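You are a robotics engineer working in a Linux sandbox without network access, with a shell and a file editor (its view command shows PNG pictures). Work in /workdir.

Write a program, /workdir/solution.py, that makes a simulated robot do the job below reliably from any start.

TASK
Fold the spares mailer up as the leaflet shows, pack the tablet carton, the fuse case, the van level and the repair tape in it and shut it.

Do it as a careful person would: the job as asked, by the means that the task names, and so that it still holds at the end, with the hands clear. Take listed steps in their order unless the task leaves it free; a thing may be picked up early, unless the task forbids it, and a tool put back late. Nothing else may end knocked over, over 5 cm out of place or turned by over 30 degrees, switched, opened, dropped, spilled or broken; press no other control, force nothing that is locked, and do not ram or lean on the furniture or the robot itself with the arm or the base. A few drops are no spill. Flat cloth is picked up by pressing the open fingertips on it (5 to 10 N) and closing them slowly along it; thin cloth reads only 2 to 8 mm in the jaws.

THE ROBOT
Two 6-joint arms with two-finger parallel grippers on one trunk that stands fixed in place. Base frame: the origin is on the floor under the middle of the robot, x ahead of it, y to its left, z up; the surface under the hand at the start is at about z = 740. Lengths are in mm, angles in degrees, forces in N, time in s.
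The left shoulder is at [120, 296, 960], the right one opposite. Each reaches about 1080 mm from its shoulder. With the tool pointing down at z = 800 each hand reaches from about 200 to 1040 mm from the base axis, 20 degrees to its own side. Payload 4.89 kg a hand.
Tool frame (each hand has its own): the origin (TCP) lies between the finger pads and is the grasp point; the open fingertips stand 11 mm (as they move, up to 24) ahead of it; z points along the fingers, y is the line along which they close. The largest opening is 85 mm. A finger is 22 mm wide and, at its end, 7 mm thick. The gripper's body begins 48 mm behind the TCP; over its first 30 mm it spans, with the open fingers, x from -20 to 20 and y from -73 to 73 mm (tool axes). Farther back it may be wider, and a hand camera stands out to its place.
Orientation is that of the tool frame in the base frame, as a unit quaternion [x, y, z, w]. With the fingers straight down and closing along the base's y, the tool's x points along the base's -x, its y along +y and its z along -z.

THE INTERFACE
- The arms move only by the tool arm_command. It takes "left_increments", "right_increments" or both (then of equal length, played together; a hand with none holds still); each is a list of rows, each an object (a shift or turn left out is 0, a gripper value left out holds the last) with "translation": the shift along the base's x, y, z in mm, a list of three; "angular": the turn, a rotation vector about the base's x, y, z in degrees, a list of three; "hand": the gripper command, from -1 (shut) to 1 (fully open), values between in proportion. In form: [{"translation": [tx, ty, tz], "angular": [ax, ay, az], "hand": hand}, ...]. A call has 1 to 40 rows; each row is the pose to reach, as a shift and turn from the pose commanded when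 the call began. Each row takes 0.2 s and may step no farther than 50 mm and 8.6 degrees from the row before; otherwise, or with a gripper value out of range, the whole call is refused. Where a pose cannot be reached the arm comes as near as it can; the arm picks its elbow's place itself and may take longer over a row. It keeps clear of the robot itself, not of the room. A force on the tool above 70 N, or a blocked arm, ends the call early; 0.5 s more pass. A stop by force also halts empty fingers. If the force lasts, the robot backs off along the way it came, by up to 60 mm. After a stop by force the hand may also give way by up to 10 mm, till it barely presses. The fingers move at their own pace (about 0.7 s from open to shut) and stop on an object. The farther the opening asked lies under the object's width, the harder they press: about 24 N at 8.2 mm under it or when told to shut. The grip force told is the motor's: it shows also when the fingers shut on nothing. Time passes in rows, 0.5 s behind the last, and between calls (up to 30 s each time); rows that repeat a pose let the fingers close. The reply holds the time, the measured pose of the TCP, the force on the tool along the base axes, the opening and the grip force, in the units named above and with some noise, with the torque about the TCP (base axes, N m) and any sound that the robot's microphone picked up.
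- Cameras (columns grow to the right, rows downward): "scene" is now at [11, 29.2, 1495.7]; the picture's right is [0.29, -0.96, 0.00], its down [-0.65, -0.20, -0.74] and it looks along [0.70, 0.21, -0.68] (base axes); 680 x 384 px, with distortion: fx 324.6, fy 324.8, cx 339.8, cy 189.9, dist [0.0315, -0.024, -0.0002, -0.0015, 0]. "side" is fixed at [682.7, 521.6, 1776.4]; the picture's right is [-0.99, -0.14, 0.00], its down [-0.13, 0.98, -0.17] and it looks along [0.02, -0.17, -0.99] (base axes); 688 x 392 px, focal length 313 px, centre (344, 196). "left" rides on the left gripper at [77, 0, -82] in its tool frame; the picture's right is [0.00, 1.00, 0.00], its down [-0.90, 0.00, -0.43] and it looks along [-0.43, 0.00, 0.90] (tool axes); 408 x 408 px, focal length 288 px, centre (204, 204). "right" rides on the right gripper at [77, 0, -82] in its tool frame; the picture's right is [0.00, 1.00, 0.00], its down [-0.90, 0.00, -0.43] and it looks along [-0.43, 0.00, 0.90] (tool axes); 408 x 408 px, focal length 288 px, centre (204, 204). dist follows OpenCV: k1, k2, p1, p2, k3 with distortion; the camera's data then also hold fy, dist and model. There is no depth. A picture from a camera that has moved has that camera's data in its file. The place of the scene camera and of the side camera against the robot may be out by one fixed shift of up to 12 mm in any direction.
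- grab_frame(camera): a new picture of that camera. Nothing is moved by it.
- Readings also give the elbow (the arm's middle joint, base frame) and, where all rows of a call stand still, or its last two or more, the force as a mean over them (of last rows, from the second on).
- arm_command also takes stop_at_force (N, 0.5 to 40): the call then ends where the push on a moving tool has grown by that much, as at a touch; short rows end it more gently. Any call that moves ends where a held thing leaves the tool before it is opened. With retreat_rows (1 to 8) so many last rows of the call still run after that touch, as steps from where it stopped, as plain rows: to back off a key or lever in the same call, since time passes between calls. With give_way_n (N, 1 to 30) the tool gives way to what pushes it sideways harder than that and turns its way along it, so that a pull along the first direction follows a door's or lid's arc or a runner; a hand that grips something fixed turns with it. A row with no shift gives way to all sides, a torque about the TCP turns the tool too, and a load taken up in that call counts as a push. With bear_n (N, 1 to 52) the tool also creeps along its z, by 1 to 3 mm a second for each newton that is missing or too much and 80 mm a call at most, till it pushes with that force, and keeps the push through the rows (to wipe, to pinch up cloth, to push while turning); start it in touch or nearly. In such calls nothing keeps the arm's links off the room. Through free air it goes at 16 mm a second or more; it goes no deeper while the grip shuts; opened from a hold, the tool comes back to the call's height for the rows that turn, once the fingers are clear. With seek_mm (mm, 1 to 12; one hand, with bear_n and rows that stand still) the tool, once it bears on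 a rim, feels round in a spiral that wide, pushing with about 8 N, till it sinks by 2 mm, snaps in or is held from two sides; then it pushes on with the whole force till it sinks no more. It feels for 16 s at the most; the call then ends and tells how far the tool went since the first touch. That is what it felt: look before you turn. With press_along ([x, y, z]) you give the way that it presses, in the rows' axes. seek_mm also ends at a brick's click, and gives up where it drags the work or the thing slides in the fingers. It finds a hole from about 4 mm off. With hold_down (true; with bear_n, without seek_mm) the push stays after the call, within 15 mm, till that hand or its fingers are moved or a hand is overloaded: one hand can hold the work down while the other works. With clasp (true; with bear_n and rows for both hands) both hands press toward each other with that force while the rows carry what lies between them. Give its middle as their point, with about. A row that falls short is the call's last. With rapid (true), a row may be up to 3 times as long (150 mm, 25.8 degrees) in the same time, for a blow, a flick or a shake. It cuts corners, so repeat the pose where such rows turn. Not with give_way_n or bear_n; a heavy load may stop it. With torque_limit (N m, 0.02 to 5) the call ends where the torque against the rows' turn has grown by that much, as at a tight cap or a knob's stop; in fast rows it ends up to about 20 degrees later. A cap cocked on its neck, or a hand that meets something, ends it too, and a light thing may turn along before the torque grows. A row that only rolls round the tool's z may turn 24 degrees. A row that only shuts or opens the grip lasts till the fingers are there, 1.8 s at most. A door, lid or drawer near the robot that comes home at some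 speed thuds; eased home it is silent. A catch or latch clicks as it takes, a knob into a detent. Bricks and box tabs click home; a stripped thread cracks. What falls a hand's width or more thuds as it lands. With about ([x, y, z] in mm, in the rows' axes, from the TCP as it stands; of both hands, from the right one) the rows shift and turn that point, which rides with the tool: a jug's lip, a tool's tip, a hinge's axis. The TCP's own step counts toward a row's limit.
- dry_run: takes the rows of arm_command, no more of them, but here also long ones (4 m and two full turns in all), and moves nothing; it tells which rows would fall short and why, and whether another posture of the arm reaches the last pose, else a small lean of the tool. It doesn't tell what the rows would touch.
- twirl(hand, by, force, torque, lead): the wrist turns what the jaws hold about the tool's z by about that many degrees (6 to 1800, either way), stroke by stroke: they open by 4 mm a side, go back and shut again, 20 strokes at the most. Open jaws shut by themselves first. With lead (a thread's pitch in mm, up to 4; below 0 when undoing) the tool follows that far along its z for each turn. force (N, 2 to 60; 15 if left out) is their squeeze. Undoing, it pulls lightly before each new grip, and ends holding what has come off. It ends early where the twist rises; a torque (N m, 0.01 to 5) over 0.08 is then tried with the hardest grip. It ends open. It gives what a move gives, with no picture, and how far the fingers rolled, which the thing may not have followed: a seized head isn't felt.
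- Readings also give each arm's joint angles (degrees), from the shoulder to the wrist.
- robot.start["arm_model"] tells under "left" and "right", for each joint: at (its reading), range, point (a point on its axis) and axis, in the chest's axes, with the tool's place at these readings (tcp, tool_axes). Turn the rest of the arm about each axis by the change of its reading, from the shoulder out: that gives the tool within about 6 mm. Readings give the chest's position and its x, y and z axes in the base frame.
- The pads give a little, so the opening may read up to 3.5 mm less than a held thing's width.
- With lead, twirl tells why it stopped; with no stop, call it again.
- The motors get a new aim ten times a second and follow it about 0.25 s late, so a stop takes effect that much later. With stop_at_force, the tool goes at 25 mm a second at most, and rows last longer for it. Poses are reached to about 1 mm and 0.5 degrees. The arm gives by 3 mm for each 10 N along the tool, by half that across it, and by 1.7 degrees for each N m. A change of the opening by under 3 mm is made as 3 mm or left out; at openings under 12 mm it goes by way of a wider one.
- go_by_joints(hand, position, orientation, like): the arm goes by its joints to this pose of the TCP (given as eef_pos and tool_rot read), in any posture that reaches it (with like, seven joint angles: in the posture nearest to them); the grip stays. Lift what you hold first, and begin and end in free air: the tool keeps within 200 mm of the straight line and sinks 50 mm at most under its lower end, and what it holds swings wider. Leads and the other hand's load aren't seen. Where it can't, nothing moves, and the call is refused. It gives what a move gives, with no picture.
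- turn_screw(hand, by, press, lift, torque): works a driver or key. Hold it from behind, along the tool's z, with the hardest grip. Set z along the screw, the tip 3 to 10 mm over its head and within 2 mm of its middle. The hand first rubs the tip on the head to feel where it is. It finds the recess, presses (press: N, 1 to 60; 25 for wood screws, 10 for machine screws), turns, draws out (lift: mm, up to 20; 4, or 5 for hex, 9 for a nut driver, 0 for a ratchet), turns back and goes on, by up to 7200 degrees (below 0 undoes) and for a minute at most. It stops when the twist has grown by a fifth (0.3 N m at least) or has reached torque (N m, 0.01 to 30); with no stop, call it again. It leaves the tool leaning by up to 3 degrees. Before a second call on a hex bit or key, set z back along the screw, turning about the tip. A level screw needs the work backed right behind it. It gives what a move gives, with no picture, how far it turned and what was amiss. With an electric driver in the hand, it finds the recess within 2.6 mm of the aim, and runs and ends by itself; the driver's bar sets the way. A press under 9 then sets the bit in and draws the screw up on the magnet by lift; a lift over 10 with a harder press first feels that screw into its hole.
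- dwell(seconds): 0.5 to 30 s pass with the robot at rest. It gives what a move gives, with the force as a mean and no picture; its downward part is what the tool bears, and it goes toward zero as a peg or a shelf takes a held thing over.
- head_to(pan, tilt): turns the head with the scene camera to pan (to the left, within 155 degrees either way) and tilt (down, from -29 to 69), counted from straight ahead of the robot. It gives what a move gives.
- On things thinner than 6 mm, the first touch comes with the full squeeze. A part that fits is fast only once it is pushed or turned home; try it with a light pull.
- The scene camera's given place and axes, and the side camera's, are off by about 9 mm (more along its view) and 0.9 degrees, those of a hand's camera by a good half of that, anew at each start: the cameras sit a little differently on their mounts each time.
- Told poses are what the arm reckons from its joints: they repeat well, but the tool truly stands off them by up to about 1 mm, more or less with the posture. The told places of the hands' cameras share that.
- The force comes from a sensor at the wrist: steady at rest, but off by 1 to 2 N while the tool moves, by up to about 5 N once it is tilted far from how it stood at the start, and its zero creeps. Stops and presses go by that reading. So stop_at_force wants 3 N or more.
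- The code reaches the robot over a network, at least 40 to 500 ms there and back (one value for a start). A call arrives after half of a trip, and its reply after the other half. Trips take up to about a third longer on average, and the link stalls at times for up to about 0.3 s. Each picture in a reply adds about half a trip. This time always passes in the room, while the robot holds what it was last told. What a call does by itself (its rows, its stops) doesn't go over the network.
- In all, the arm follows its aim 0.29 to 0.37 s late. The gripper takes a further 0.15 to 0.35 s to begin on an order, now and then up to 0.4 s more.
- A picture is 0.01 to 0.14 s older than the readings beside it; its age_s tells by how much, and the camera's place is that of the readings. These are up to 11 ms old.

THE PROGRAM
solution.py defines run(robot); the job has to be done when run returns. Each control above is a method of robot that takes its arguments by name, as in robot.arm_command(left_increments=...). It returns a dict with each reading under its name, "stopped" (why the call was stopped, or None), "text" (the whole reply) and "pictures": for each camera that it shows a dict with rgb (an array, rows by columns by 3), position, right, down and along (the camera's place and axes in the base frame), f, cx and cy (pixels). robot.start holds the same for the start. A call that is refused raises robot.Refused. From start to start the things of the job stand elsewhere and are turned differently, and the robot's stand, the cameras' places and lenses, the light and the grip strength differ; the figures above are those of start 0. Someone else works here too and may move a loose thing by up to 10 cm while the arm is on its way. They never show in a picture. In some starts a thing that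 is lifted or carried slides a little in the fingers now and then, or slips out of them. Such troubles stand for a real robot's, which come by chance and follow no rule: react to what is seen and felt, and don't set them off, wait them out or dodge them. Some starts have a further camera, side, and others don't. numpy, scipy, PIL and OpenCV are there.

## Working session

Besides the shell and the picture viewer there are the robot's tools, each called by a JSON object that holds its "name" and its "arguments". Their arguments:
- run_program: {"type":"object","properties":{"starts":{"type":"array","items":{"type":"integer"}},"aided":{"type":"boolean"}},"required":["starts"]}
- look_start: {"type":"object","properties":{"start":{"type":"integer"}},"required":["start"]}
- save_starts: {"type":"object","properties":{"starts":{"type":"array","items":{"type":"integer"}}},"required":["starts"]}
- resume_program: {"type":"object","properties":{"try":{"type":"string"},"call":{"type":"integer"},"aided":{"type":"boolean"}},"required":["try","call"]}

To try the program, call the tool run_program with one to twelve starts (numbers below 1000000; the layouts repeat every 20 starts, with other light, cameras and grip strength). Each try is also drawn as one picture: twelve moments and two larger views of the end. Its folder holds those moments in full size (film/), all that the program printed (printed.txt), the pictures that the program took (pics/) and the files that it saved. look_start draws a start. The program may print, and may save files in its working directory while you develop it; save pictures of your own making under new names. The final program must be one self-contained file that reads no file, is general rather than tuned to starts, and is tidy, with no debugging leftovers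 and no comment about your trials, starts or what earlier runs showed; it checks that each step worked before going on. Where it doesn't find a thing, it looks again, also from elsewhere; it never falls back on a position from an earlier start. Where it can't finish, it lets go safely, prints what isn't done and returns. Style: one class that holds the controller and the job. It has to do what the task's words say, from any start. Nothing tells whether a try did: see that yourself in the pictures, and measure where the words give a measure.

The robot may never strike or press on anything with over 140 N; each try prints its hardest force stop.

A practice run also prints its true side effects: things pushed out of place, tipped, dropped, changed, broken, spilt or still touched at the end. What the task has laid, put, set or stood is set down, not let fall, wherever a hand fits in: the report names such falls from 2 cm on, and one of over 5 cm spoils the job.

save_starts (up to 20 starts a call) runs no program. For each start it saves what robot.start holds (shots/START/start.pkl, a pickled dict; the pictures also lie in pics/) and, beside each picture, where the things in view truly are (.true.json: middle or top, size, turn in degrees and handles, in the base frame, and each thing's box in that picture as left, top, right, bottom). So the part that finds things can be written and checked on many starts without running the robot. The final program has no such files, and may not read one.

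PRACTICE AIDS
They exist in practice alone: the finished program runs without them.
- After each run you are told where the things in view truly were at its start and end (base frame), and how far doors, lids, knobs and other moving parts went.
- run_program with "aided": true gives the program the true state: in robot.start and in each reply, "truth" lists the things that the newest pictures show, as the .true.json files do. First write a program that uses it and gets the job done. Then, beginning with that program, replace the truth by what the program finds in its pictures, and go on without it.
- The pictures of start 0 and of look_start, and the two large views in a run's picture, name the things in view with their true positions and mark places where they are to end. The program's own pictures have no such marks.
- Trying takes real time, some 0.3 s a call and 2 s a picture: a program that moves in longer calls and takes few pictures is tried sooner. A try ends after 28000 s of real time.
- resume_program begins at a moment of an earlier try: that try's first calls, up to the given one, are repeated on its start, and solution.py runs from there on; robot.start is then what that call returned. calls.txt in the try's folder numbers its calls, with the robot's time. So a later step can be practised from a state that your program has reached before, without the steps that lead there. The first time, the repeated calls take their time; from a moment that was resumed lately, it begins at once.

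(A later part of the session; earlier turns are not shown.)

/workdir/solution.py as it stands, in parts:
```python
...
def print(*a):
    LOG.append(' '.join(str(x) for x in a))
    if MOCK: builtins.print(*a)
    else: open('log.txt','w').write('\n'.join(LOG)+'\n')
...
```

```bash
cd /workdir/src; cat e_fold.py
```

```text
    # ------------------------------------------------------------------ bringing the blank into reach

    def rub(self, hand, touch, stroke, force):
        """Presses the fingertips on something and moves them; `stroke` gives their last pose from their first."""
        self.travel(hand, shifted(touch, UP * 60))
        self.go(hand, shifted(touch, UP * 25), shifted(touch, UP * 6, pace=SLOW))
        if not self.go(hand, shifted(touch, -UP * 8, pace=3.0), stop_at_force=4):
            raise RuntimeError("the fingertips met nothing")
        start = self.aim[hand]
        self.go(hand, *[start] * 3, *[stroke(start)] * 2, bear_n=force, press_along=[0, 0, -1])
        self.go(hand, shifted(self.aim[hand], UP * 20, pace=SLOW))

    def twist(self, angle):
        """Turns the blank on the table, with a fingertip on each end of a back ear's crease."""
        options = []
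        for side in HAND:
            pivot = self.world(side * 95, 86, CARD)
            home = homeward("left", pivot)
            azimuth = home + wrap(self.yaw + angle / 2 - home, 180) - angle / 2
            touch = Pose(pivot + UP * finger_length(52), axes(-UP, heading(azimuth)), 52.0)
            way = [(pivot + turn(UP, part) @ (self.origin - pivot), self.yaw + part) for part in np.linspace(0, angle, 6)[1:]]
            merit = (min(30, self.clearance(swept(way))) + 3 * min(0, self.inside_table([way[-1][0], pivot]).min() - 60)
                     + 10 * min(0, spare_reach("left", touch) - 10) - 0.02 * np.linalg.norm(way[-1][0] - self.workplace))
            options.append((merit, touch, way))
        _, touch, way = max(options, key=lambda option: option[0])
        if not self.clear_way(way):
            self.rub("left", touch, lambda pose: swung(pose, pose.p, UP, angle / 0.9, pace=8.0), 24)
            self.origin, self.yaw = way[-1]

    def slide(self, shift):
        """Slides the blank on the table, by 80 mm at the most.  It follows about half of a fingertip's stroke."""
        shift = unit(shift) * min(np.linalg.norm(shift), 80 if shift @ self.inward < 10 else 40)
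        way = [(self.origin + shift * part, self.yaw) for part in np.linspace(0, 1, 6)[1:]]
        if not self.clear_way(way):
            spot = self.world(0, -56.5, CARD) + self.inward * (100 if shift @ self.inward < 10 else 50)
            self.rub("left", fingertip_on("left", spot, 30), lambda pose: shifted(pose, shift / 0.54, pace=6.0), 6)
            self.origin, self.yaw = way[-1]

    def line_up(self):
        """Turns and slides the blank until its front wall stands out over the table's edge and its way is clear."""
        def room(shift):
            return min(spare_reach("left", shifted(pose, shift)) for pose in self.front_approach(FRONT_PITCH, OPEN, FRONT_SHOVE))

        square = bearing(self.edge) - 180
        least, most = np.clip(-175 - square, -27, 10), np.clip(-100 - square, 20, 40)
        for _ in range(14):
            skew = wrap(self.yaw - square)
            overhang = (self.corner - self.world(*FRONT_GRIP)) @ self.inward
            if not least <= skew <= most:
                self.twist(np.clip(np.clip(skew, least + 10, most - 15) - skew, -45, 45))
            elif not 0 < overhang < 30 or room(np.zeros(3)) < 6:
                shifts = [self.inward * (overhang - 12) + self.edge * aside for aside in range(-300, 301, 5)]
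                self.slide(min(shifts, key=lambda shift: np.linalg.norm(shift) + 20 * max(0, 18 - room(shift))))
            elif not self.clear_way(self.route()):
                return
            self.find_blank()
        raise RuntimeError("the blank would not come to the table's edge")

    def front_pose(self, angle, gap=SHUT, pace=FAST):
        """The pose of the left hand on the front wall, which it takes from its free edge."""
        radial = vec(0, -cosd(angle), sind(angle))
        return self.tip(FRONT_GRIP + radial * 24, -radial, (1, 0, 0), gap, pace)

    def front_approach(self, angle, gap, shove):
        """The way to the front wall, low enough for a finger to pass under its edge, and up again as the jaws shut."""
        low = shifted(self.front_pose(angle, gap, 15.0), self.along(0, shove, -4))
        return [drawn_back(low, 45, pace=FAST), low, *[low._replace(gap=60.0)] * 3, shifted(low, UP * 10, gap=30.0, pace=5.0)]

    def turn_front_wall(self, first, last, step, lift=0.0):
        angles = np.linspace(first, last, int(np.ceil(abs(last - first) / step)) + 1)
        path = [self.front_pose(first, pace=SLOW), *map(self.front_pose, angles[1:])]
        self.go("left", *[shifted(pose, UP * lift) for pose in path])
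        self.angles["front"] = last
        self.check_pinch("left", "front wall")

    def route(self):
        """Places for the blank, held by its front wall, on the clearest of a few ways to the place of work."""
        start, end = self.world(*FRONT_GRIP), self.workplace + turn(UP, WORK_YAW) @ FRONT_GRIP
        swing, t = wrap(WORK_YAW - self.yaw), np.linspace(0, 1, 13)[1:]
        ways = [[(start + (end - start) * a - self.inward * bow * np.sin(np.pi * a) - turn(UP, angle) @ FRONT_GRIP, angle)
                 for a, angle in zip(t ** (1 / lag), self.yaw + swing * t ** lag)]
                for bow in (0, 25) for lag in (1, 1.4, 0.7, 2, 0.5)]
        return max(ways, key=lambda way: min(40, self.clearance(swept(way))))

    def fetch_blank(self):
        """The left hand folds the front wall up, draws the blank by it to the place of work and creases it."""
        self.find_blank()
        if self.angles["front"]:
            self.angles["front"] = self.crease_angle("front", 0, 100)
        angle, gap, shove = max(60.0, self.angles["front"]), 70.0, 0.0
        if self.angles["front"] < 34:
            self.line_up()
            angle, gap, shove = FRONT_PITCH, OPEN, np.interp(self.angles["front"], (0, FRONT_PITCH), (FRONT_SHOVE, 0))
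        approach = self.front_approach(angle, gap, shove)
        self.travel("left", approach[0])
        self.go("left", *approach)
        self.origin = self.world(0, shove, 0)
        self.pinch("left", "front wall")
        self.turn_front_wall(angle, 90.0, 4, lift=6.0)
        path = [shifted(self.aim["left"], UP * 6, pace=SLOW)]
        for self.origin, self.yaw in self.route():
            path.append(shifted(self.front_pose(90, pace=35.0), UP * 12))
        self.go("left", *path, path[-1])
        self.check_pinch("left", "front wall")
        # Held far past square for a while, the wall will stay standing.
        self.turn_front_wall(90.0, 141.0, 6)
        self.wait(16)
        self.turn_front_wall(141.0, 90.0, 3)

    # ------------------------------------------------------------------ folding the tray

    def fold_ear(self, side, end):
        """Sweeps a front (`end` -1) or back (+1) ear well past square, so that it stays in."""
        def at(angle):
            reach = np.interp(angle, (40, 100, 150), (35, 31, 35))
            x = 95 + reach * cosd(angle) + 6.5 * sind(angle)
            y = 56.5 - reach * sind(angle) + 12.5 * cosd(angle)
            skew = np.interp(angle, (50, 140), (0, 32)) * (end > 0)
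            return self.tip((side * x, end * y, 15), (-side * cosd(skew), sind(skew), -1), (0, -1, 0), pace=BRISK)

        hand, ear = HAND[side], f"{HAND[side]} {'back' if end > 0 else 'front'} ear"
        self.locate(side)
        for _ in range(3):
            if self.angles[ear]:
                self.angles[ear] = max(1.0, self.crease_angle(ear, 0, 110))
                if self.angles[ear] > 60:
                    return
            start = self.leaning(side, (side * 130, end * 84, 15), 45, pace=BRISK)
            sweep = [at(angle) for angle in np.linspace(0, 162, 19)]
            self.go(hand, self.leaning(side, (side * 175, 0, 110), 40), self.leaning(side, (side * 170, end * 50, 60), 45),
                    shifted(start, self.along(side * 38, 0, 14), pace=FAST), start, *sweep)
            self.wait(4)
            self.go(hand, *sweep[-3:6:-2], self.leaning(side, (side * 165, end * 20, 60), 45), self.lookout(side)._replace(gap=SHUT))
            self.angles[ear] = 84.0
            self.locate(side)
        raise RuntimeError(f"the {ear} will not stay in")

    def pinch_front_wall(self, side, gap, lean, height):
        if not self.pinches(HAND[side]):
            self.locate(side)
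            grip = self.leaning(side, (side * 20, -57.5, height), lean, gap, SLOW, x=(side, 0, 0))
            self.go(HAND[side], *[drawn_back(grip, back, pace=FAST) for back in (110, 55, 55)], grip)
            self.pinch(HAND[side], "front wall")
            self.angles["front"] = 90.0

    def back_pose(self, angle, gap=SHUT, back=0.0, pace=BRISK):
        """The pose of the left hand on the end of the back wall, which it takes across the ear."""
        radial = vec(0, cosd(angle), sind(angle))
        z = vec(sind(70), 0, 0) - radial * cosd(70)
        return self.tip(vec(-76, 56.5, 1.5) + 26 * radial - z * back, z, radial, gap, pace)

    def tipped(self, pose, side, angle, foot=220.0):
        """Where a pose gets to when the mailer is tipped so that this side rises."""
        return swung(pose, self.world(-side * foot, 0, 0), self.along(0, -side, 0), angle)

    def raise_back_wall(self):
        """The right hand tips the blank by its front wall; the left takes the back wall up and keeps hold of it."""
        def lifted(pose, tip, sag):
            return self.tipped(swung(pose, self.world(0, -56.5, 1.5), self.along(-1, 0, 0), sag), -1, tip)

        if not self.pinches("right"):
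            self.pinch_front_wall(1, 56.0, 25, 22)
            self.locate(-1)
        level, first = self.aim["right"]._replace(pace=SLOW), self.angles["back"]
        beside = lifted(self.back_pose(first, 44.0, back=95, pace=FAST), 15, 4)
        tips = np.linspace(13.5, 0, 10)
        try:
            self.move({"right": [self.tipped(level, -1, 15)],
                       "left": [self.leaning(-1, (-200, 20, 200), 45, x=(0, 1, 1)), shifted(beside, UP * 40), beside]})
            self.check_pinch("right", "front wall")
            self.go("left", lifted(self.back_pose(first, 44.0), 15, 4))
            self.pinch("left", "back wall")
            self.angles["back"] = 90.0
            self.go("left", *[lifted(self.back_pose(angle), 15, 4 - angle / 22.5) for angle in np.linspace(first + 4, 90, 22)])
            self.check_pinch("right", "front wall")
            self.move({"right": [self.tipped(level._replace(pace=FAST), -1, tip) for tip in tips],
                       "left": [lifted(self.back_pose(90), tip, 0) for tip in tips]})
        except RuntimeError:
            if self.pinches("right"):
                self.back_off("left")
                self.go("right", level)
            elif self.pinches("left"):
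                self.back_off("right")
                self.go("left", shifted(self.aim["left"], -UP * 50, pace=SLOW), stop_at_force=5)
            raise
        self.check_pinch("left", "back wall")
        self.let_go(1)
        self.angles["front"] = 86.0

    def retake_back_wall(self):
        """The left hand takes hold again of a back wall that has sprung part of the way down."""
        angle = self.angles["back"]
        beside = self.back_pose(angle, 60.0, back=95, pace=FAST)
        self.go("left", self.leaning(-1, (-230, 0, 160), 45, x=(0, 0, 1)), beside, beside, self.back_pose(angle, 60.0))
        self.pinch("left", "back wall")
        self.go("left", *map(self.back_pose, np.linspace(angle, 90, 10)))
        self.angles["back"] = 90.0

    def side_wall_path(self, side):
        """Raises a side flap from below and rolls its inner wall over, between the fingers."""
        path = []
        for angle in np.linspace(22, 90, 10):
            clear = np.interp(angle, (20, 45, 90), (21, 15, 9.5))
            x, z = vec(98.2, 1.5) + 102 * vec(cosd(angle), sind(angle)) + clear * vec(sind(angle), -cosd(angle))
            path.append(self.leaning(side, (side * x, 0, z), np.interp(angle, (50, 90), (45, 30)), pace=BRISK))
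        for bend in np.linspace(12, 150, 13):
            lean = np.interp(bend, (0, 50, 110, 150), (30, 18, 13, 3))
            finger = (vec(97.2, 59.6) + 6.8 * vec(-sind(bend / 2), cosd(bend / 2))
                      + np.interp(bend, (110, 150), (37, 46)) * vec(-sind(bend), cosd(bend))
                      + np.interp(bend, (0, 40), (10, 4)) * vec(cosd(bend), sind(bend)))
            behind = np.interp(bend, (0, 30, 90, 130, 150), (100, 114, 112, 104, 102))
            gap = np.clip((behind - finger[0]) / cosd(lean) - 3, 0, OPEN)
            x, z = (finger + (gap / 2 + 3) * vec(cosd(lean), -sind(lean))
                    - (finger_length(SHUT) - finger_length(gap)) * vec(sind(lean), cosd(lean)))
            path.append(self.leaning(side, (side * x, 0, z), lean, gap, SLOW))
        return path

    def wall_pose(self, side, gap, height):
        """The pose of a hand astride a side wall, its outer finger just outside."""
        return self.leaning(side, (side * (100.5 - max(gap, 10) / 2), 0, height), 0, gap, SLOW)

    def set_side_wall(self, side, *angles):
        parts = ("outer wall", "wall top", "inner wall", "front ear", "back ear")
        self.angles.update({f"{HAND[side]} {part}": angle for part, angle in zip(parts, (*angles, 90.0, 90.0))})

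    def latch_side_wall(self, side):
        """Squeezes a side wall's layers together and pushes its tabs into their slots.  Tells whether both clicked."""
        def steps(*stages):
            self.go(hand, *[self.wall_pose(side, gap, height) for gap, height, rows in stages for _ in range(rows)])

        hand = HAND[side]
        steps((26, 22, 2))
        for lift in (0, 1.5, 3):
            steps((26, 12, 3), (19, 13.5 + lift, 3), (13, 14.5 + lift, 3), (SHUT, 15 + lift, 3))
            if self.opening(hand) < 10.8:
                break
        if 7.5 < self.opening(hand) < 10.8:
            # The inner layer only goes down if the pads can slide on the outer one, so the grip is eased to 18 N.
            eased = self.opening(hand) * (1 - 18 / max(18, self.readings[hand + "_grasp_force"]))
            steps((eased, 15, 4), (eased, 9, 1), (eased, 3, 1), (eased, -3, 4), (eased, 8, 2), (SHUT, 8, 4))
            if self.clicks < 2:
                # The tabs have only caught in their slots: the fingertips press them home by the wall's top.
                steps((20, 14, 3), (20, 72, 1), (SHUT, 72, 4), (SHUT, 62, 1), (SHUT, 57, 1), (SHUT, 52, 3), (SHUT, 80, 1))
        return self.clicks >= 2

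    def roll_side_wall(self, side):
        """The other hand, which grips a wall, tips the mailer so that this one gets under the flap and rolls it up."""
        hand, other = HAND[side], HAND[-side]
        self.check_pinch(other, "mailer")
        level = self.aim[other]._replace(pace=SLOW)
        tipped = self.tipped(level, side, 6.5) if side > 0 else self.tipped(level, side, 8.3, foot=99.0)
        beside = self.leaning(side, (side * 245, 0, 11), 45, pace=SLOW)
        try:
            self.move({other: [tipped], hand: [shifted(beside, UP * rise, pace=FAST) for rise in (110, 25)] + [beside] * 2})
            self.check_pinch(other, "mailer")
            self.go(hand, *[self.leaning(side, (side * x, 0, z), 45, pace=SLOW) for x, z in ((205, 11), (202, 18))])
        finally:
            if self.pinches(other):
                self.go(other, shifted(level, -UP * 1.5))
        self.go(hand, *self.side_wall_path(side))

    def retake_side_wall(self, side):
        """Gets astride a side wall that has sprung half open, and rolls it up again."""
        self.locate(side)
        path = self.side_wall_path(side)[-6:]
        rise = [swung(path[0], self.world(side * 98.2, 0, 1.5), self.along(0, side, 0), angle) for angle in (40, 30, 20, 10)]
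        self.go(HAND[side], *[drawn_back(rise[0], 70, pace=FAST)] * 3, rise[0]._replace(pace=BRISK), *rise, *path)

    def fold_side_wall(self, side):
        """Folds a side wall over its ears and latches it, while the other hand holds the mailer."""
        if self.angles[HAND[side] + " outer wall"]:
            self.retake_side_wall(side)
        else:
            self.fold_ear(side, 1)
            self.clicks = 0
            self.roll_side_wall(side)
            # So it will stand if it is let go before it has latched.
            self.set_side_wall(side, 51.0, 54.0, 60.0)
        for tries_left in (2, 1, 0):
            if self.latch_side_wall(side):
                break
            if not tries_left:
                raise RuntimeError(f"the {HAND[side]} wall did not latch")
            self.let_go(side)
            self.retake_side_wall(side)
        self.set_side_wall(side, 90.0, 81.0, 99.0)

    def fold_front(self):
        self.fetch_blank()
        self.fold_ear(1, -1)
        self.park("right")
        self.let_go(-1)
        self.angles["front"] = 86.0

    def fold_left_ear(self):
        self.pinch_front_wall(1, 56.0, 25, 22)
        self.fold_ear(-1, -1)

    def fold_right_side(self):
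        if self.angles["back"]:
            self.locate(-1, shapes=[{"back": angle} for angle in (0, 20, 40, 56, 80)])
            self.angles["back"] = self.crease_angle("back", max(0, self.angles["back"] - 16), self.angles["back"] + 16)
        if self.angles["back"] >= 40:
            self.retake_back_wall()
        else:
            self.raise_back_wall()
        self.fold_side_wall(1)
        self.let_go(-1)

    def fold_left_side(self):
        if not self.pinches("right"):
            self.locate(1)
            self.go("right", self.wall_pose(1, 30.0, 90)._replace(pace=FAST), self.wall_pose(1, 30.0, 20), self.wall_pose(1, SHUT, 20))
            self.pinch("right", "right wall")
        self.fold_side_wall(-1)
        self.let_go(1)
        self.let_go(-1)
        self.angles["front"] = 90.0

    def fold(self):
        self.insist(self.fold_front)
        self.bring_nearer()
        for step in (self.fold_left_ear, self.fold_right_side, self.fold_left_side):
            self.insist(step)
```

```bash
cd /workdir/src; cat > final.sh <<'EOF'
#!/bin/bash
cd /workdir/src; cat a_head.py b_motion.py c_see.py d_items.py e_fold.py f_shut.py > ../solution.py
python3 - <<'PY'
import ast,re
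s=open('/workdir/solution.py').read(); t=ast.parse(s)
names=[n.name for n in ast.walk(t) if isinstance(n,(ast.FunctionDef,ast.ClassDef))]
for n in t.body:
    if isinstance(n,ast.Assign):
        for x in ast.walk(n.targets[0]):
            if isinstance(x,ast.Name): names.append(x.id)
    if isinstance(n,(ast.Import,ast.ImportFrom)): names+=[a.asname or a.name for a in n.names]
print('unused:',[n for n in names if len(re.findall(r'\b'+n+r'\b',s))<2])
print('lines',s.count('\n'),'longest',max(map(len,s.split('\n'))),'truth' in s,'open(' in s)
PY
EOF
chmod +x final.sh; ./final.sh; rm -rf ../dev/src_bak_058; cp -r ../src ../dev/src_bak_058
```

```text
unused: ['__init__']
lines 1564 longest 147 False False
```

{"name": "run_program", "arguments": {"starts": [212,213,214,215,216,217,218,219,220,221,222,223]}}

```text
start 212: the program ran to its end; ended at 802 s after 384 calls; force stops 0; side effects: none; picture: runs/059_start212/film.png
truly, at the start (base frame, mm): spares mailer middle [795.0, 247.0, 741.0], turned -140.0 degrees; tablet carton middle [1072.0, 454.0, 749.0], turned 25.0 degrees; spares mailer inside top [797.0, 244.0, 743.0], turned -140.0 degrees; fuse case middle [1083.0, 255.0, 749.0], turned 1.0 degrees; van level middle [727.0, -150.0, 748.0], turned -89.0 degrees; repair tape middle [923.0, -89.0, 749.0], turned 7.0 degrees; spares mailer right front ear middle [649.0, 235.0, 741.0], turned to -0.0 degrees (shut 90.0, open 0.0); spares mailer front wall middle [740.0, 312.0, 741.0], turned to 0.0 degrees (shut 90.0, open 0.0); spares mailer right wall top middle [672.0, 144.0, 741.0], turned to 0.0 degrees (shut 90.0, open 0.0); spares mailer right inner wall middle [648.0, 124.0, 741.0], turned to 0.0 degrees (shut 90.0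, open 0.0); spares mailer right outer wall middle [697.0, 165.0, 741.0], turned to -0.0 degrees (shut 90.0, open 0.0); spares mailer left front ear middle [832.0, 388.0, 741.0], turned to -0.0 degrees (shut 90.0, open 0.0); spares mailer right back ear middle [757.0, 105.0, 741.0], turned to 0.0 degrees (shut 90.0, open 0.0)
truly, at the end (base frame, mm): spares mailer middle [535.0, -60.0, 741.0], turned -91.0 degrees; tablet carton middle [541.0, -28.0, 752.0], turned 0.0 degrees; spares mailer inside top [539.0, -60.0, 743.0], turned -91.0 degrees; fuse case middle [544.0, -92.0, 752.0], turned -1.0 degrees; van level middle [543.0, -29.0, 770.0], turned 180.0 degrees; repair tape middle [542.0, -94.0, 770.0], turned -16.0 degrees; spares mailer right wall top middle [534.0, -155.0, 800.0], turned to 82.1 degrees (shut 90.0, open 0.0); spares mailer right front ear middle [502.0, -155.0, 770.0], turned to 89.5 degrees (shut 90.0, open 0.0); spares mailer right outer wall middle [534.0, -158.0, 771.0], turned to 89.6 degrees (shut 90.0, open 0.0); spares mailer right lid wing middle [534.0, -146.0, 776.0], turned to 93.1 degrees (shut 90.0, open 0.0); spares mailer right inner wall middle [534.0, -151.0, 772.0], turned to 97.1 degrees (shut 90.0, open 0.0); spares mailer right back ear middle [565.0, -155.0, 769.0], turned to 89.5 degrees (shut 90.0, open 0.0); spares mailer lid middle [535.0, -60.0, 797.0], turned to 91.2 degrees (shut 90.0, open 0.0); spares mailer front wall middle [478.0, -59.0, 770.0], turned to 89.2 degrees (shut 90.0, open 0.0); spares mailer tuck flap middle [481.0, -59.0, 769.0], turned to 88.4 degrees (shut 90.0, open 0.0); spares mailer back wall middle [591.0, -61.0, 771.0], turned to 91.2 degrees (shut 90.0, open 0.0)
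truly, parts that move: spares mailer right front ear turns from 90 (shut) to 0 (open) degrees: -0 at the start, -7.1 to 160.5 on the way, 89.5 at the end; spares mailer front wall turns from 90 (shut) to 0 (open) degrees: 0 at the start, 0 to 139.8 on the way, 89.2 at the end; spares mailer right wall top turns from 90 (shut) to 0 (open) degrees: 0 at the start, 0 to 92.4 on the way, 82.1 at the end; spares mailer right inner wall turns from 90 (shut) to 0 (open) degrees: 0 at the start, 0 to 109.7 on the way, 97.1 at the end; spares mailer right outer wall turns from 90 (shut) to 0 (open) degrees: -0 at the start, -0 to 90.3 on the way, 89.6 at the end; spares mailer left front ear turns from 90 (shut) to 0 (open) degrees: -0 at the start, -7.1 to 164.7 on the way, 89.5 at the end; spares mailer right back ear turns from 90 (shut) to 0 (open) degrees: 0 at the start, 0 to 160.6 on the way, 89.5 at the end; spares mailer right lid wing turns from 90 (shut) to 0 (open) degrees: 0 at the start, 0 to 160.3 on the way, 93.1 at the end
The mailer is folded, packed and shut.

start 213: the program ran to its end; ended at 939 s after 409 calls; force stops 0; side effects: none; picture: runs/059_start213/film.png
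truly, at the start (base frame, mm): spares mailer middle [715.0, 395.0, 741.0], turned -129.0 degrees; tablet carton middle [1043.0, 483.0, 749.0], turned 106.0 degrees; spares mailer inside top [719.0, 393.0, 743.0], turned -129.0 degrees; fuse case middle [1078.0, 326.0, 749.0], turned 37.0 degrees; van level middle [488.0, 84.0, 748.0], turned 152.0 degrees; repair tape middle [719.0, 77.0, 749.0], turned 112.0 degrees; spares mailer front wall middle [649.0, 449.0, 741.0], turned to 0.0 degrees (shut 90.0, open 0.0); spares mailer right front ear middle [575.0, 355.0, 741.0], turned to -0.0 degrees (shut 90.0, open 0.0); spares mailer left front ear middle [725.0, 541.0, 741.0], turned to -0.0 degrees (shut 90.0, open 0.0); spares mailer right outer wall middle [635.0, 296.0, 741.0], turned to -0.0 degrees (shut 90.0, open 0.0); spares mailer right wall top middle [615.0, 271.0, 741.0], turned to 0.0 degrees (shut 90.0, open 0.0); spares mailer right inner wall middle [595.0, 246.0, 741.0], turned to 0.0 degrees (shut 90.0, open 0.0); spares mailer left outer wall middle [795.0, 494.0, 741.0], turned to -0.0 degrees (shut 90.0, open 0.0); spares mailer back wall middle [782.0, 341.0, 741.0], turned to -0.0 degrees (shut 90.0, open 0.0); spares mailer left wall top middle [816.0, 520.0, 741.0], turned to 0.0 degrees (shut 90.0, open 0.0); spares mailer right back ear middle [706.0, 249.0, 741.0], turned to 0.0 degrees (shut 90.0, open 0.0)
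truly, at the end (base frame, mm): spares mailer middle [482.0, 78.0, 741.0], turned -91.0 degrees; tablet carton middle [488.0, 110.0, 752.0], turned 179.0 degrees; spares mailer inside top [486.0, 78.0, 743.0], turned -91.0 degrees; fuse case middle [489.0, 45.0, 752.0], turned -1.0 degrees; van level middle [492.0, 111.0, 770.0], turned 179.0 degrees; repair tape middle [490.0, 45.0, 770.0], turned 74.0 degrees; spares mailer right wall top middle [479.0, -17.0, 800.0], turned to 81.6 degrees (shut 90.0, open 0.0); spares mailer right outer wall middle [479.0, -20.0, 771.0], turned to 89.6 degrees (shut 90.0, open 0.0); spares mailer right front ear middle [447.0, -16.0, 770.0], turned to 89.5 degrees (shut 90.0, open 0.0); spares mailer right inner wall middle [479.0, -13.0, 772.0], turned to 97.6 degrees (shut 90.0, open 0.0); spares mailer right lid wing middle [480.0, -9.0, 776.0], turned to 90.7 degrees (shut 90.0, open 0.0); spares mailer right back ear middle [510.0, -18.0, 769.0], turned to 89.5 degrees (shut 90.0, open 0.0)
truly, parts that move: spares mailer front wall turns from 90 (shut) to 0 (open) degrees: 0 at the start, 0 to 139.6 on the way, 89.2 at the end; spares mailer right front ear turns from 90 (shut) to 0 (open) degrees: -0 at the start, -6.7 to 162.8 on the way, 89.5 at the end; spares mailer left front ear turns from 90 (shut) to 0 (open) degrees: -0 at the start, -6.7 to 165.9 on the way, 89.5 at the end; spares mailer right outer wall turns from 90 (shut) to 0 (open) degrees: -0 at the start, -0 to 90.3 on the way, 89.6 at the end; spares mailer right wall top turns from 90 (shut) to 0 (open) degrees: 0 at the start, 0 to 91.4 on the way, 81.6 at the end; spares mailer right inner wall turns from 90 (shut) to 0 (open) degrees: 0 at the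 start, 0 to 110.2 on the way, 97.6 at the end; spares mailer left outer wall turns from 90 (shut) to 0 (open) degrees: -0 at the start, -0 to 90.3 on the way, 89.6 at the end; spares mailer back wall turns from 90 (shut) to 0 (open) degrees: -0 at the start, -0 to 91.3 on the way, 91.2 at the end
Trying again: something is in the way of the repair tape.
The mailer is folded, packed and shut.

start 214: the program ran to its end; ended at 915 s after 434 calls; force stops 0; side effects: none; picture: runs/059_start214/film.png
truly, at the start (base frame, mm): spares mailer middle [834.0, 398.0, 741.0], turned 124.0 degrees; tablet carton middle [951.0, 621.0, 749.0], turned -82.0 degrees; spares mailer inside top [831.0, 396.0, 743.0], turned 124.0 degrees; fuse case middle [1100.0, 469.0, 749.0], turned 57.0 degrees; van level middle [649.0, 77.0, 748.0], turned -46.0 degrees; repair tape middle [755.0, 73.0, 749.0], turned -153.0 degrees; spares mailer right lid wing middle [632.0, 392.0, 741.0], turned to 0.0 degrees (shut 90.0, open 0.0); spares mailer right back ear middle [697.0, 450.0, 741.0], turned to 0.0 degrees (shut 90.0, open 0.0); spares mailer right inner wall middle [727.0, 557.0, 741.0], turned to -0.0 degrees (shut 90.0, open 0.0); spares mailer tuck flap middle [628.0, 258.0, 741.0], turned to -0.0 degrees (shut 90.0, open 0.0); spares mailer right wall top middle [744.0, 530.0, 741.0], turned to -0.0 degrees (shut 90.0, open 0.0); spares mailer lid middle [694.0, 303.0, 741.0], turned to -0.0 degrees (shut 90.0, open 0.0); spares mailer right outer wall middle [763.0, 504.0, 741.0], turned to -0.0 degrees (shut 90.0, open 0.0); spares mailer left lid wing middle [754.0, 213.0, 741.0], turned to 0.0 degrees (shut 90.0, open 0.0); spares mailer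 back wall middle [763.0, 350.0, 741.0], turned to -0.0 degrees (shut 90.0, open 0.0)
truly, at the end (base frame, mm): spares mailer middle [525.0, 47.0, 741.0], turned -91.0 degrees; tablet carton middle [531.0, 80.0, 752.0], turned 179.0 degrees; spares mailer inside top [529.0, 47.0, 743.0], turned -91.0 degrees; fuse case middle [532.0, 16.0, 752.0], turned 179.0 degrees; van level middle [533.0, 81.0, 770.0], turned -1.0 degrees; repair tape middle [532.0, 16.0, 770.0], turned 169.0 degrees; spares mailer right wall top middle [523.0, -48.0, 800.0], turned to 81.8 degrees (shut 90.0, open 0.0); spares mailer right front ear middle [491.0, -47.0, 769.0], turned to 89.5 degrees (shut 90.0, open 0.0); spares mailer right outer wall middle [523.0, -51.0, 771.0], turned to 89.6 degrees (shut 90.0, open 0.0); spares mailer right inner wall middle [523.0, -44.0, 772.0], turned to 97.4 degrees (shut 90.0, open 0.0); spares mailer right lid wing middle [524.0, -39.0, 776.0], turned to 92.1 degrees (shut 90.0, open 0.0); spares mailer right back ear middle [554.0, -48.0, 769.0], turned to 89.5 degrees (shut 90.0, open 0.0)
truly, parts that move: spares mailer right lid wing turns from 90 (shut) to 0 (open) degrees: 0 at the start, 0 to 158.6 on the way, 92.1 at the end; spares mailer right back ear turns from 90 (shut) to 0 (open) degrees: 0 at the start, 0 to 160.9 on the way, 89.5 at the end; spares mailer right inner wall turns from 90 (shut) to 0 (open) degrees: -0 at the start, -0 to 109.1 on the way, 97.4 at the end; spares mailer tuck flap turns from 90 (shut) to 0 (open) degrees: -0 at the start, -0 to 129.3 on the way, 88.3 at the end; spares mailer right wall top turns from 90 (shut) to 0 (open) degrees: -0 at the start, -0 to 93.5 on the way, 81.8 at the end; spares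 mailer lid turns from 90 (shut) to 0 (open) degrees: -0 at the start, -1.3 to 91.3 on the way, 91.2 at the end; spares mailer right outer wall turns from 90 (shut) to 0 (open) degrees: -0 at the start, -0 to 90.3 on the way, 89.6 at the end; spares mailer left lid wing turns from 90 (shut) to 0 (open) degrees: 0 at the start, -0.1 to 155.7 on the way, 91 at the end
The mailer is folded, packed and shut.

start 215: the program ran to its end; ended at 819 s after 406 calls; force stops 0; side effects: none; picture: runs/059_start215/film.png
truly, at the start (base frame, mm): spares mailer middle [741.0, 383.0, 741.0], turned -131.0 degrees; tablet carton middle [1112.0, 329.0, 749.0], turned -57.0 degrees; spares mailer inside top [744.0, 380.0, 743.0], turned -131.0 degrees; fuse case middle [1079.0, 444.0, 749.0], turned 111.0 degrees; van level middle [540.0, 170.0, 748.0], turned -157.0 degrees; repair tape middle [679.0, 101.0, 749.0], turned 10.0 degrees; spares mailer right front ear middle [598.0, 348.0, 741.0], turned to -0.0 degrees (shut 90.0, open 0.0); spares mailer front wall middle [676.0, 439.0, 741.0], turned to 0.0 degrees (shut 90.0, open 0.0); spares mailer right outer wall middle [657.0, 287.0, 741.0], turned to -0.0 degrees (shut 90.0, open 0.0); spares mailer right wall top middle [635.0, 262.0, 741.0], turned to 0.0 degrees (shut 90.0, open 0.0); spares mailer right inner wall middle [614.0, 239.0, 741.0], turned to 0.0 degrees (shut 90.0, open 0.0); spares mailer left front ear middle [756.0, 528.0, 741.0], turned to -0.0 degrees (shut 90.0, open 0.0); spares mailer right back ear middle [725.0, 237.0, 741.0], turned to 0.0 degrees (shut 90.0, open 0.0); spares mailer left outer wall middle [825.0, 479.0, 741.0], turned to -0.0 degrees (shut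 90.0, open 0.0); spares mailer back wall middle [805.0, 326.0, 741.0], turned to -0.0 degrees (shut 90.0, open 0.0)
truly, at the end (base frame, mm): spares mailer middle [492.0, 52.0, 741.0], turned -92.0 degrees; tablet carton middle [498.0, 85.0, 752.0], turned -1.0 degrees; spares mailer inside top [496.0, 52.0, 743.0], turned -92.0 degrees; fuse case middle [501.0, 21.0, 752.0], turned 178.0 degrees; van level middle [502.0, 86.0, 770.0], turned 178.0 degrees; repair tape middle [500.0, 21.0, 770.0], turned -32.0 degrees; spares mailer right wall top middle [490.0, -43.0, 800.0], turned to 82.3 degrees (shut 90.0, open 0.0); spares mailer right front ear middle [458.0, -42.0, 770.0], turned to 89.5 degrees (shut 90.0, open 0.0); spares mailer right outer wall middle [490.0, -47.0, 771.0], turned to 89.6 degrees (shut 90.0, open 0.0); spares mailer right inner wall middle [490.0, -40.0, 772.0], turned to 97.0 degrees (shut 90.0, open 0.0); spares mailer right lid wing middle [491.0, -35.0, 776.0], turned to 91.3 degrees (shut 90.0, open 0.0); spares mailer right back ear middle [521.0, -44.0, 769.0], turned to 89.5 degrees (shut 90.0, open 0.0)
truly, parts that move: spares mailer right front ear turns from 90 (shut) to 0 (open) degrees: -0 at the start, -6.7 to 161 on the way, 89.5 at the end; spares mailer front wall turns from 90 (shut) to 0 (open) degrees: 0 at the start, 0 to 139.4 on the way, 89.2 at the end; spares mailer right outer wall turns from 90 (shut) to 0 (open) degrees: -0 at the start, -0 to 90.3 on the way, 89.6 at the end; spares mailer right wall top turns from 90 (shut) to 0 (open) degrees: 0 at the start, 0 to 90.7 on the way, 82.3 at the end; spares mailer right inner wall turns from 90 (shut) to 0 (open) degrees: 0 at the start, 0 to 108.9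 on the way, 97 at the end; spares mailer left front ear turns from 90 (shut) to 0 (open) degrees: -0 at the start, -6.7 to 163.8 on the way, 89.5 at the end; spares mailer right back ear turns from 90 (shut) to 0 (open) degrees: 0 at the start, 0 to 161.2 on the way, 89.5 at the end; spares mailer left outer wall turns from 90 (shut) to 0 (open) degrees: -0 at the start, -0 to 90 on the way, 89.5 at the end
The mailer is folded, packed and shut.

start 216: the program ran to its end; ended at 784 s after 390 calls; force stops 0; side effects: none; picture: runs/059_start216/film.png
truly, at the start (base frame, mm): spares mailer middle [801.0, 374.0, 741.0], turned -124.0 degrees; tablet carton middle [1091.0, 482.0, 749.0], turned 138.0 degrees; spares mailer inside top [804.0, 372.0, 743.0], turned -124.0 degrees; fuse case middle [1001.0, 438.0, 749.0], turned 145.0 degrees; van level middle [554.0, 102.0, 748.0], turned 16.0 degrees; repair tape middle [698.0, 98.0, 749.0], turned -28.0 degrees; spares mailer front wall middle [730.0, 422.0, 741.0], turned to 0.0 degrees (shut 90.0, open 0.0); spares mailer right front ear middle [664.0, 322.0, 741.0], turned to -0.0 degrees (shut 90.0, open 0.0); spares mailer left front ear middle [798.0, 521.0, 741.0], turned to -0.0 degrees (shut 90.0, open 0.0); spares mailer right inner wall middle [694.0, 215.0, 741.0], turned to 0.0 degrees (shut 90.0, open 0.0); spares mailer right wall top middle [711.0, 242.0, 741.0], turned to 0.0 degrees (shut 90.0, open 0.0); spares mailer right outer wall middle [729.0, 269.0, 741.0], turned to -0.0 degrees (shut 90.0, open 0.0); spares mailer left outer wall middle [872.0, 480.0, 741.0], turned to -0.0 degrees (shut 90.0, open 0.0); spares mailer left wall top middle [890.0,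 507.0, 741.0], turned to 0.0 degrees (shut 90.0, open 0.0); spares mailer right back ear middle [804.0, 228.0, 741.0], turned to 0.0 degrees (shut 90.0, open 0.0)
truly, at the end (base frame, mm): spares mailer middle [491.0, 60.0, 741.0], turned -89.0 degrees; tablet carton middle [494.0, 93.0, 752.0], turned -179.0 degrees; spares mailer inside top [495.0, 60.0, 743.0], turned -89.0 degrees; fuse case middle [498.0, 28.0, 752.0], turned -179.0 degrees; van level middle [499.0, 93.0, 770.0], turned 1.0 degrees; repair tape middle [498.0, 27.0, 770.0], turned -67.0 degrees; spares mailer right wall top middle [492.0, -35.0, 800.0], turned to 80.3 degrees (shut 90.0, open 0.0); spares mailer right front ear middle [460.0, -36.0, 770.0], turned to 89.5 degrees (shut 90.0, open 0.0); spares mailer right outer wall middle [492.0, -39.0, 771.0], turned to 89.6 degrees (shut 90.0, open 0.0); spares mailer right inner wall middle [492.0, -32.0, 772.0], turned to 98.9 degrees (shut 90.0, open 0.0); spares mailer right lid wing middle [492.0, -26.0, 776.0], turned to 91.6 degrees (shut 90.0, open 0.0); spares mailer right back ear middle [523.0, -35.0, 769.0], turned to 89.5 degrees (shut 90.0, open 0.0)
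truly, parts that move: spares mailer front wall turns from 90 (shut) to 0 (open) degrees: 0 at the start, 0 to 139.3 on the way, 89.2 at the end; spares mailer right front ear turns from 90 (shut) to 0 (open) degrees: -0 at the start, -6.7 to 161.5 on the way, 89.5 at the end; spares mailer left front ear turns from 90 (shut) to 0 (open) degrees: -0 at the start, -6.7 to 163.2 on the way, 89.5 at the end; spares mailer right inner wall turns from 90 (shut) to 0 (open) degrees: 0 at the start, 0 to 110.1 on the way, 98.9 at the end; spares mailer right wall top turns from 90 (shut) to 0 (open) degrees: 0 at the start, 0 to 91.7 on the way, 80.3 at the end; spares mailer right outer wall turns from 90 (shut) to 0 (open) degrees: -0 at the start, -0 to 90.3 on the way, 89.6 at the end; spares mailer left outer wall turns from 90 (shut) to 0 (open) degrees: -0 at the start, -0 to 90 on the way, 89.6 at the end; spares mailer left wall top turns from 90 (shut) to 0 (open) degrees: 0 at the start, 0 to 98.1 on the way, 82.4 at the end
The mailer is folded, packed and shut.

start 217: the program ran to its end; ended at 929 s after 390 calls; force stops 0; side effects: none; picture: runs/059_start217/film.png
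truly, at the start (base frame, mm): spares mailer middle [769.0, 400.0, 741.0], turned -130.0 degrees; tablet carton middle [1057.0, 529.0, 749.0], turned -178.0 degrees; spares mailer inside top [772.0, 398.0, 743.0], turned -130.0 degrees; fuse case middle [998.0, 443.0, 749.0], turned -21.0 degrees; van level middle [627.0, 31.0, 748.0], turned 151.0 degrees; repair tape middle [529.0, 146.0, 749.0], turned 33.0 degrees; spares mailer right front ear middle [627.0, 362.0, 741.0], turned to -0.0 degrees (shut 90.0, open 0.0); spares mailer front wall middle [703.0, 455.0, 741.0], turned to 0.0 degrees (shut 90.0, open 0.0); spares mailer right inner wall middle [645.0, 253.0, 741.0], turned to 0.0 degrees (shut 90.0, open 0.0); spares mailer right wall top middle [666.0, 278.0, 741.0], turned to 0.0 degrees (shut 90.0, open 0.0); spares mailer right outer wall middle [687.0, 302.0, 741.0], turned to -0.0 degrees (shut 90.0, open 0.0)
truly, at the end (base frame, mm): spares mailer middle [517.0, 0.0, 741.0], turned -91.0 degrees; tablet carton middle [524.0, 33.0, 752.0], turned 179.0 degrees; spares mailer inside top [521.0, 0.0, 743.0], turned -91.0 degrees; fuse case middle [524.0, -32.0, 752.0], turned -1.0 degrees; van level middle [527.0, 32.0, 770.0], turned 179.0 degrees; repair tape middle [525.0, -32.0, 770.0], turned -18.0 degrees; spares mailer right wall top middle [515.0, -95.0, 800.0], turned to 81.0 degrees (shut 90.0, open 0.0); spares mailer right front ear middle [483.0, -94.0, 770.0], turned to 89.5 degrees (shut 90.0, open 0.0); spares mailer right outer wall middle [515.0, -98.0, 771.0], turned to 89.6 degrees (shut 90.0, open 0.0); spares mailer right inner wall middle [515.0, -91.0, 772.0], turned to 98.2 degrees (shut 90.0, open 0.0); spares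 mailer right lid wing middle [516.0, -86.0, 776.0], turned to 91.7 degrees (shut 90.0, open 0.0); spares mailer right back ear middle [546.0, -96.0, 769.0], turned to 89.5 degrees (shut 90.0, open 0.0); spares mailer lid middle [518.0, 0.0, 797.0], turned to 91.2 degrees (shut 90.0, open 0.0); spares mailer front wall middle [460.0, 1.0, 770.0], turned to 89.2 degrees (shut 90.0, open 0.0); spares mailer tuck flap middle [463.0, 1.0, 769.0], turned to 88.3 degrees (shut 90.0, open 0.0)
truly, parts that move: spares mailer right front ear turns from 90 (shut) to 0 (open) degrees: -0 at the start, -7.8 to 161.5 on the way, 89.5 at the end; spares mailer front wall turns from 90 (shut) to 0 (open) degrees: 0 at the start, 0 to 140.1 on the way, 89.2 at the end; spares mailer right inner wall turns from 90 (shut) to 0 (open) degrees: 0 at the start, 0 to 109.6 on the way, 98.2 at the end; spares mailer right wall top turns from 90 (shut) to 0 (open) degrees: 0 at the start, 0 to 91.6 on the way, 81 at the end; spares mailer right outer wall turns from 90 (shut) to 0 (open) degrees: -0 at the start, -0 to 90.3 on the way, 89.6 at the end; spares mailer right back ear turns from 90 (shut) to 0 (open) degrees: 0 at the start, 0 to 159.8 on the way, 89.5 at the end; spares mailer right lid wing turns from 90 (shut) to 0 (open) degrees: 0 at the start, 0 to 157.2 on the way, 91.7 at the end; spares mailer back wall turns from 90 (shut) to 0 (open) degrees: -0 at the start, -0 to 91.3 on the way, 91.2 at the end
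The mailer is folded, packed and shut.

start 218: the program ran to its end; ended at 807 s after 401 calls; force stops 0; side effects: none; picture: runs/059_start218/film.png
truly, at the start (base frame, mm): spares mailer middle [741.0, 289.0, 741.0], turned -162.0 degrees; tablet carton middle [1091.0, 542.0, 749.0], turned 160.0 degrees; spares mailer inside top [742.0, 285.0, 743.0], turned -162.0 degrees; fuse case middle [975.0, 464.0, 749.0], turned -152.0 degrees; van level middle [549.0, 110.0, 748.0], turned 58.0 degrees; repair tape middle [659.0, -9.0, 749.0], turned -1.0 degrees; spares mailer right front ear middle [601.0, 333.0, 741.0], turned to -0.0 degrees (shut 90.0, open 0.0); spares mailer right inner wall middle [558.0, 231.0, 741.0], turned to 0.0 degrees (shut 90.0, open 0.0); spares mailer right wall top middle [589.0, 240.0, 741.0], turned to 0.0 degrees (shut 90.0, open 0.0); spares mailer right outer wall middle [619.0, 250.0, 741.0], turned to -0.0 degrees (shut 90.0, open 0.0); spares mailer right lid wing middle [689.0, 93.0, 741.0], turned to 0.0 degrees (shut 90.0, open 0.0); spares mailer front wall middle [715.0, 370.0, 741.0], turned to 0.0 degrees (shut 90.0, open 0.0); spares mailer right back ear middle [652.0, 172.0, 741.0], turned to 0.0 degrees (shut 90.0, open 0.0); spares mailer tuck flap middle [817.0, 51.0, 741.0], turned to -0.0 degrees (shut 90.0, open 0.0); spares mailer lid middle [792.0, 127.0, 741.0], turned to -0.0 degrees (shut 90.0, open 0.0)
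truly, at the end (base frame, mm): spares mailer middle [494.0, 48.0, 741.0], turned -90.0 degrees; tablet carton middle [497.0, 81.0, 752.0], turned -179.0 degrees; spares mailer inside top [498.0, 48.0, 743.0], turned -90.0 degrees; fuse case middle [501.0, 17.0, 752.0], turned -180.0 degrees; van level middle [502.0, 82.0, 770.0], turned 0.0 degrees; repair tape middle [502.0, 16.0, 770.0], turned -35.0 degrees; spares mailer right wall top middle [494.0, -47.0, 800.0], turned to 80.3 degrees (shut 90.0, open 0.0); spares mailer right front ear middle [462.0, -47.0, 769.0], turned to 89.5 degrees (shut 90.0, open 0.0); spares mailer right outer wall middle [494.0, -50.0, 771.0], turned to 89.6 degrees (shut 90.0, open 0.0); spares mailer right inner wall middle [494.0, -43.0, 772.0], turned to 98.9 degrees (shut 90.0, open 0.0); spares mailer right lid wing middle [495.0, -39.0, 776.0], turned to 90.7 degrees (shut 90.0, open 0.0); spares mailer right back ear middle [525.0, -47.0, 769.0], turned to 89.5 degrees (shut 90.0, open 0.0)
truly, parts that move: spares mailer right front ear turns from 90 (shut) to 0 (open) degrees: -0 at the start, -6.7 to 163.4 on the way, 89.5 at the end; spares mailer right inner wall turns from 90 (shut) to 0 (open) degrees: 0 at the start, 0 to 109.4 on the way, 98.9 at the end; spares mailer right wall top turns from 90 (shut) to 0 (open) degrees: 0 at the start, 0 to 90.7 on the way, 80.3 at the end; spares mailer right outer wall turns from 90 (shut) to 0 (open) degrees: -0 at the start, -0 to 90.3 on the way, 89.6 at the end; spares mailer right lid wing turns from 90 (shut) to 0 (open) degrees: 0 at the start, 0 to 156.3 on the way, 90.7 at the end; spares mailer front wall turns from 90 (shut) to 0 (open) degrees: 0 at the start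, 0 to 139.5 on the way, 89.3 at the end; spares mailer right back ear turns from 90 (shut) to 0 (open) degrees: 0 at the start, 0 to 155.4 on the way, 89.5 at the end; spares mailer tuck flap turns from 90 (shut) to 0 (open) degrees: -0 at the start, -0 to 128.9 on the way, 88.2 at the end
The mailer is folded, packed and shut.

start 219: the program ran to its end; ended at 848 s after 391 calls; force stops 0; side effects: none; picture: runs/059_start219/film.png
truly, at the start (base frame, mm): spares mailer middle [714.0, 356.0, 741.0], turned -106.0 degrees; tablet carton middle [1063.0, 533.0, 749.0], turned -140.0 degrees; spares mailer inside top [718.0, 355.0, 743.0], turned -106.0 degrees; fuse case middle [1020.0, 414.0, 749.0], turned -99.0 degrees; van level middle [682.0, 41.0, 748.0], turned -113.0 degrees; repair tape middle [790.0, 48.0, 749.0], turned -45.0 degrees; spares mailer front wall middle [632.0, 379.0, 741.0], turned to 0.0 degrees (shut 90.0, open 0.0); spares mailer right front ear middle [600.0, 263.0, 741.0], turned to -0.0 degrees (shut 90.0, open 0.0); spares mailer left front ear middle [666.0, 494.0, 741.0], turned to -0.0 degrees (shut 90.0, open 0.0); spares mailer right inner wall middle [662.0, 171.0, 741.0], turned to 0.0 degrees (shut 90.0, open 0.0); spares mailer right outer wall middle [679.0, 233.0, 741.0], turned to -0.0 degrees (shut 90.0, open 0.0); spares mailer left outer wall middle [749.0, 478.0, 741.0], turned to -0.0 degrees (shut 90.0, open 0.0); spares mailer right wall top middle [670.0, 202.0, 741.0], turned to 0.0 degrees (shut 90.0, open 0.0); spares mailer left wall top middle [758.0, 509.0, 741.0], turned to 0.0 degrees (shut 90.0, open 0.0); spares mailer left inner wall middle [767.0, 540.0, 741.0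], turned to 0.0 degrees (shut 90.0, open 0.0); spares mailer back wall middle [797.0, 332.0, 741.0], turned to -0.0 degrees (shut 90.0, open 0.0)
truly, at the end (base frame, mm): spares mailer middle [499.0, 39.0, 741.0], turned -90.0 degrees; tablet carton middle [504.0, 70.0, 752.0], turned -179.0 degrees; spares mailer inside top [503.0, 39.0, 743.0], turned -90.0 degrees; fuse case middle [509.0, 6.0, 752.0], turned 180.0 degrees; van level middle [508.0, 70.0, 770.0], turned -180.0 degrees; repair tape middle [507.0, 5.0, 770.0], turned -75.0 degrees; spares mailer right wall top middle [499.0, -57.0, 800.0], turned to 81.9 degrees (shut 90.0, open 0.0); spares mailer right front ear middle [468.0, -57.0, 769.0], turned to 89.5 degrees (shut 90.0, open 0.0); spares mailer right outer wall middle [499.0, -60.0, 771.0], turned to 89.6 degrees (shut 90.0, open 0.0); spares mailer right inner wall middle [499.0, -53.0, 772.0], turned to 97.4 degrees (shut 90.0, open 0.0); spares mailer right lid wing middle [500.0, -48.0, 776.0], turned to 90.2 degrees (shut 90.0, open 0.0); spares mailer right back ear middle [530.0, -56.0, 769.0], turned to 89.5 degrees (shut 90.0, open 0.0)
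truly, parts that move: spares mailer front wall turns from 90 (shut) to 0 (open) degrees: 0 at the start, 0 to 140 on the way, 89.3 at the end; spares mailer right front ear turns from 90 (shut) to 0 (open) degrees: -0 at the start, -7.6 to 160.8 on the way, 89.5 at the end; spares mailer left front ear turns from 90 (shut) to 0 (open) degrees: -0 at the start, -7.6 to 163 on the way, 89.5 at the end; spares mailer right inner wall turns from 90 (shut) to 0 (open) degrees: 0 at the start, 0 to 109.3 on the way, 97.4 at the end; spares mailer right outer wall turns from 90 (shut) to 0 (open) degrees: -0 at the start, -0 to 90.3 on the way, 89.6 at the end; spares mailer left outer wall turns from 90 (shut) to 0 (open) degrees: -0 at the start, -0 to 90 on the way, 89.6 at the end; spares mailer right wall top turns from 90 (shut) to 0 (open) degrees: 0 at the start, 0 to 93.1 on the way, 81.9 at the end; spares mailer left wall top turns from 90 (shut) to 0 (open) degrees: 0 at the start, 0 to 98.3 on the way, 82.7 at the end
The mailer is folded, packed and shut.

start 220: the program ran to its end; ended at 804 s after 377 calls; force stops 0; side effects: none; picture: runs/059_start220/film.png
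truly, at the start (base frame, mm): spares mailer middle [752.0, 404.0, 741.0], turned -103.0 degrees; tablet carton middle [1111.0, 372.0, 749.0], turned -134.0 degrees; spares mailer inside top [756.0, 403.0, 743.0], turned -103.0 degrees; fuse case middle [925.0, 605.0, 749.0], turned 14.0 degrees; van level middle [775.0, 108.0, 748.0], turned 84.0 degrees; repair tape middle [590.0, 99.0, 749.0], turned 19.0 degrees; spares mailer front wall middle [669.0, 423.0, 741.0], turned to 0.0 degrees (shut 90.0, open 0.0); spares mailer left front ear middle [697.0, 540.0, 741.0], turned to -0.0 degrees (shut 90.0, open 0.0); spares mailer right front ear middle [642.0, 306.0, 741.0], turned to -0.0 degrees (shut 90.0, open 0.0); spares mailer left outer wall middle [781.0, 528.0, 741.0], turned to -0.0 degrees (shut 90.0, open 0.0); spares mailer left wall top middle [789.0, 559.0, 741.0], turned to 0.0 degrees (shut 90.0, open 0.0); spares mailer left inner wall middle [796.0, 590.0, 741.0], turned to 0.0 degrees (shut 90.0, open 0.0); spares mailer right inner wall middle [707.0, 217.0, 741.0], turned to 0.0 degrees (shut 90.0, open 0.0); spares mailer right outer wall middle [722.0, 279.0, 741.0], turned to -0.0 degrees (shut 90.0, open 0.0); spares mailer right wall top middle [715.0, 248.0, 741.0], turned to 0.0 degrees (shut 90.0, open 0.0)
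truly, at the end (base frame, mm): spares mailer middle [495.0, 40.0, 741.0], turned -91.0 degrees; tablet carton middle [502.0, 73.0, 752.0], turned 180.0 degrees; spares mailer inside top [499.0, 40.0, 743.0], turned -91.0 degrees; fuse case middle [504.0, 8.0, 752.0], turned -1.0 degrees; van level middle [505.0, 74.0, 770.0], turned 0.0 degrees; repair tape middle [503.0, 9.0, 770.0], turned -21.0 degrees; spares mailer right wall top middle [494.0, -55.0, 800.0], turned to 82.4 degrees (shut 90.0, open 0.0); spares mailer right front ear middle [462.0, -54.0, 770.0], turned to 89.5 degrees (shut 90.0, open 0.0); spares mailer right outer wall middle [494.0, -58.0, 771.0], turned to 89.6 degrees (shut 90.0, open 0.0); spares mailer right inner wall middle [494.0, -51.0, 772.0], turned to 96.8 degrees (shut 90.0, open 0.0); spares mailer right lid wing middle [495.0, -46.0, 776.0], turned to 90.8 degrees (shut 90.0, open 0.0); spares mailer right back ear middle [525.0, -55.0, 769.0], turned to 89.5 degrees (shut 90.0, open 0.0)
truly, parts that move: spares mailer front wall turns from 90 (shut) to 0 (open) degrees: 0 at the start, 0 to 139.6 on the way, 89.2 at the end; spares mailer left front ear turns from 90 (shut) to 0 (open) degrees: -0 at the start, -6.7 to 162.8 on the way, 89.5 at the end; spares mailer right front ear turns from 90 (shut) to 0 (open) degrees: -0 at the start, -6.7 to 162.9 on the way, 89.5 at the end; spares mailer left outer wall turns from 90 (shut) to 0 (open) degrees: -0 at the start, -0 to 90 on the way, 89.6 at the end; spares mailer left wall top turns from 90 (shut) to 0 (open) degrees: 0 at the start, 0 to 98.1 on the way, 82.6 at the end; spares mailer left inner wall turns from 90 (shut) to 0 (open) degrees: 0 at the start, 0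 to 109.8 on the way, 96.6 at the end; spares mailer right inner wall turns from 90 (shut) to 0 (open) degrees: 0 at the start, 0 to 109.7 on the way, 96.8 at the end; spares mailer right outer wall turns from 90 (shut) to 0 (open) degrees: -0 at the start, -0 to 90.3 on the way, 89.6 at the end
The mailer is folded, packed and shut.

start 221: the program ran to its end; ended at 793 s after 382 calls; force stops 0; side effects: none; picture: runs/059_start221/film.png
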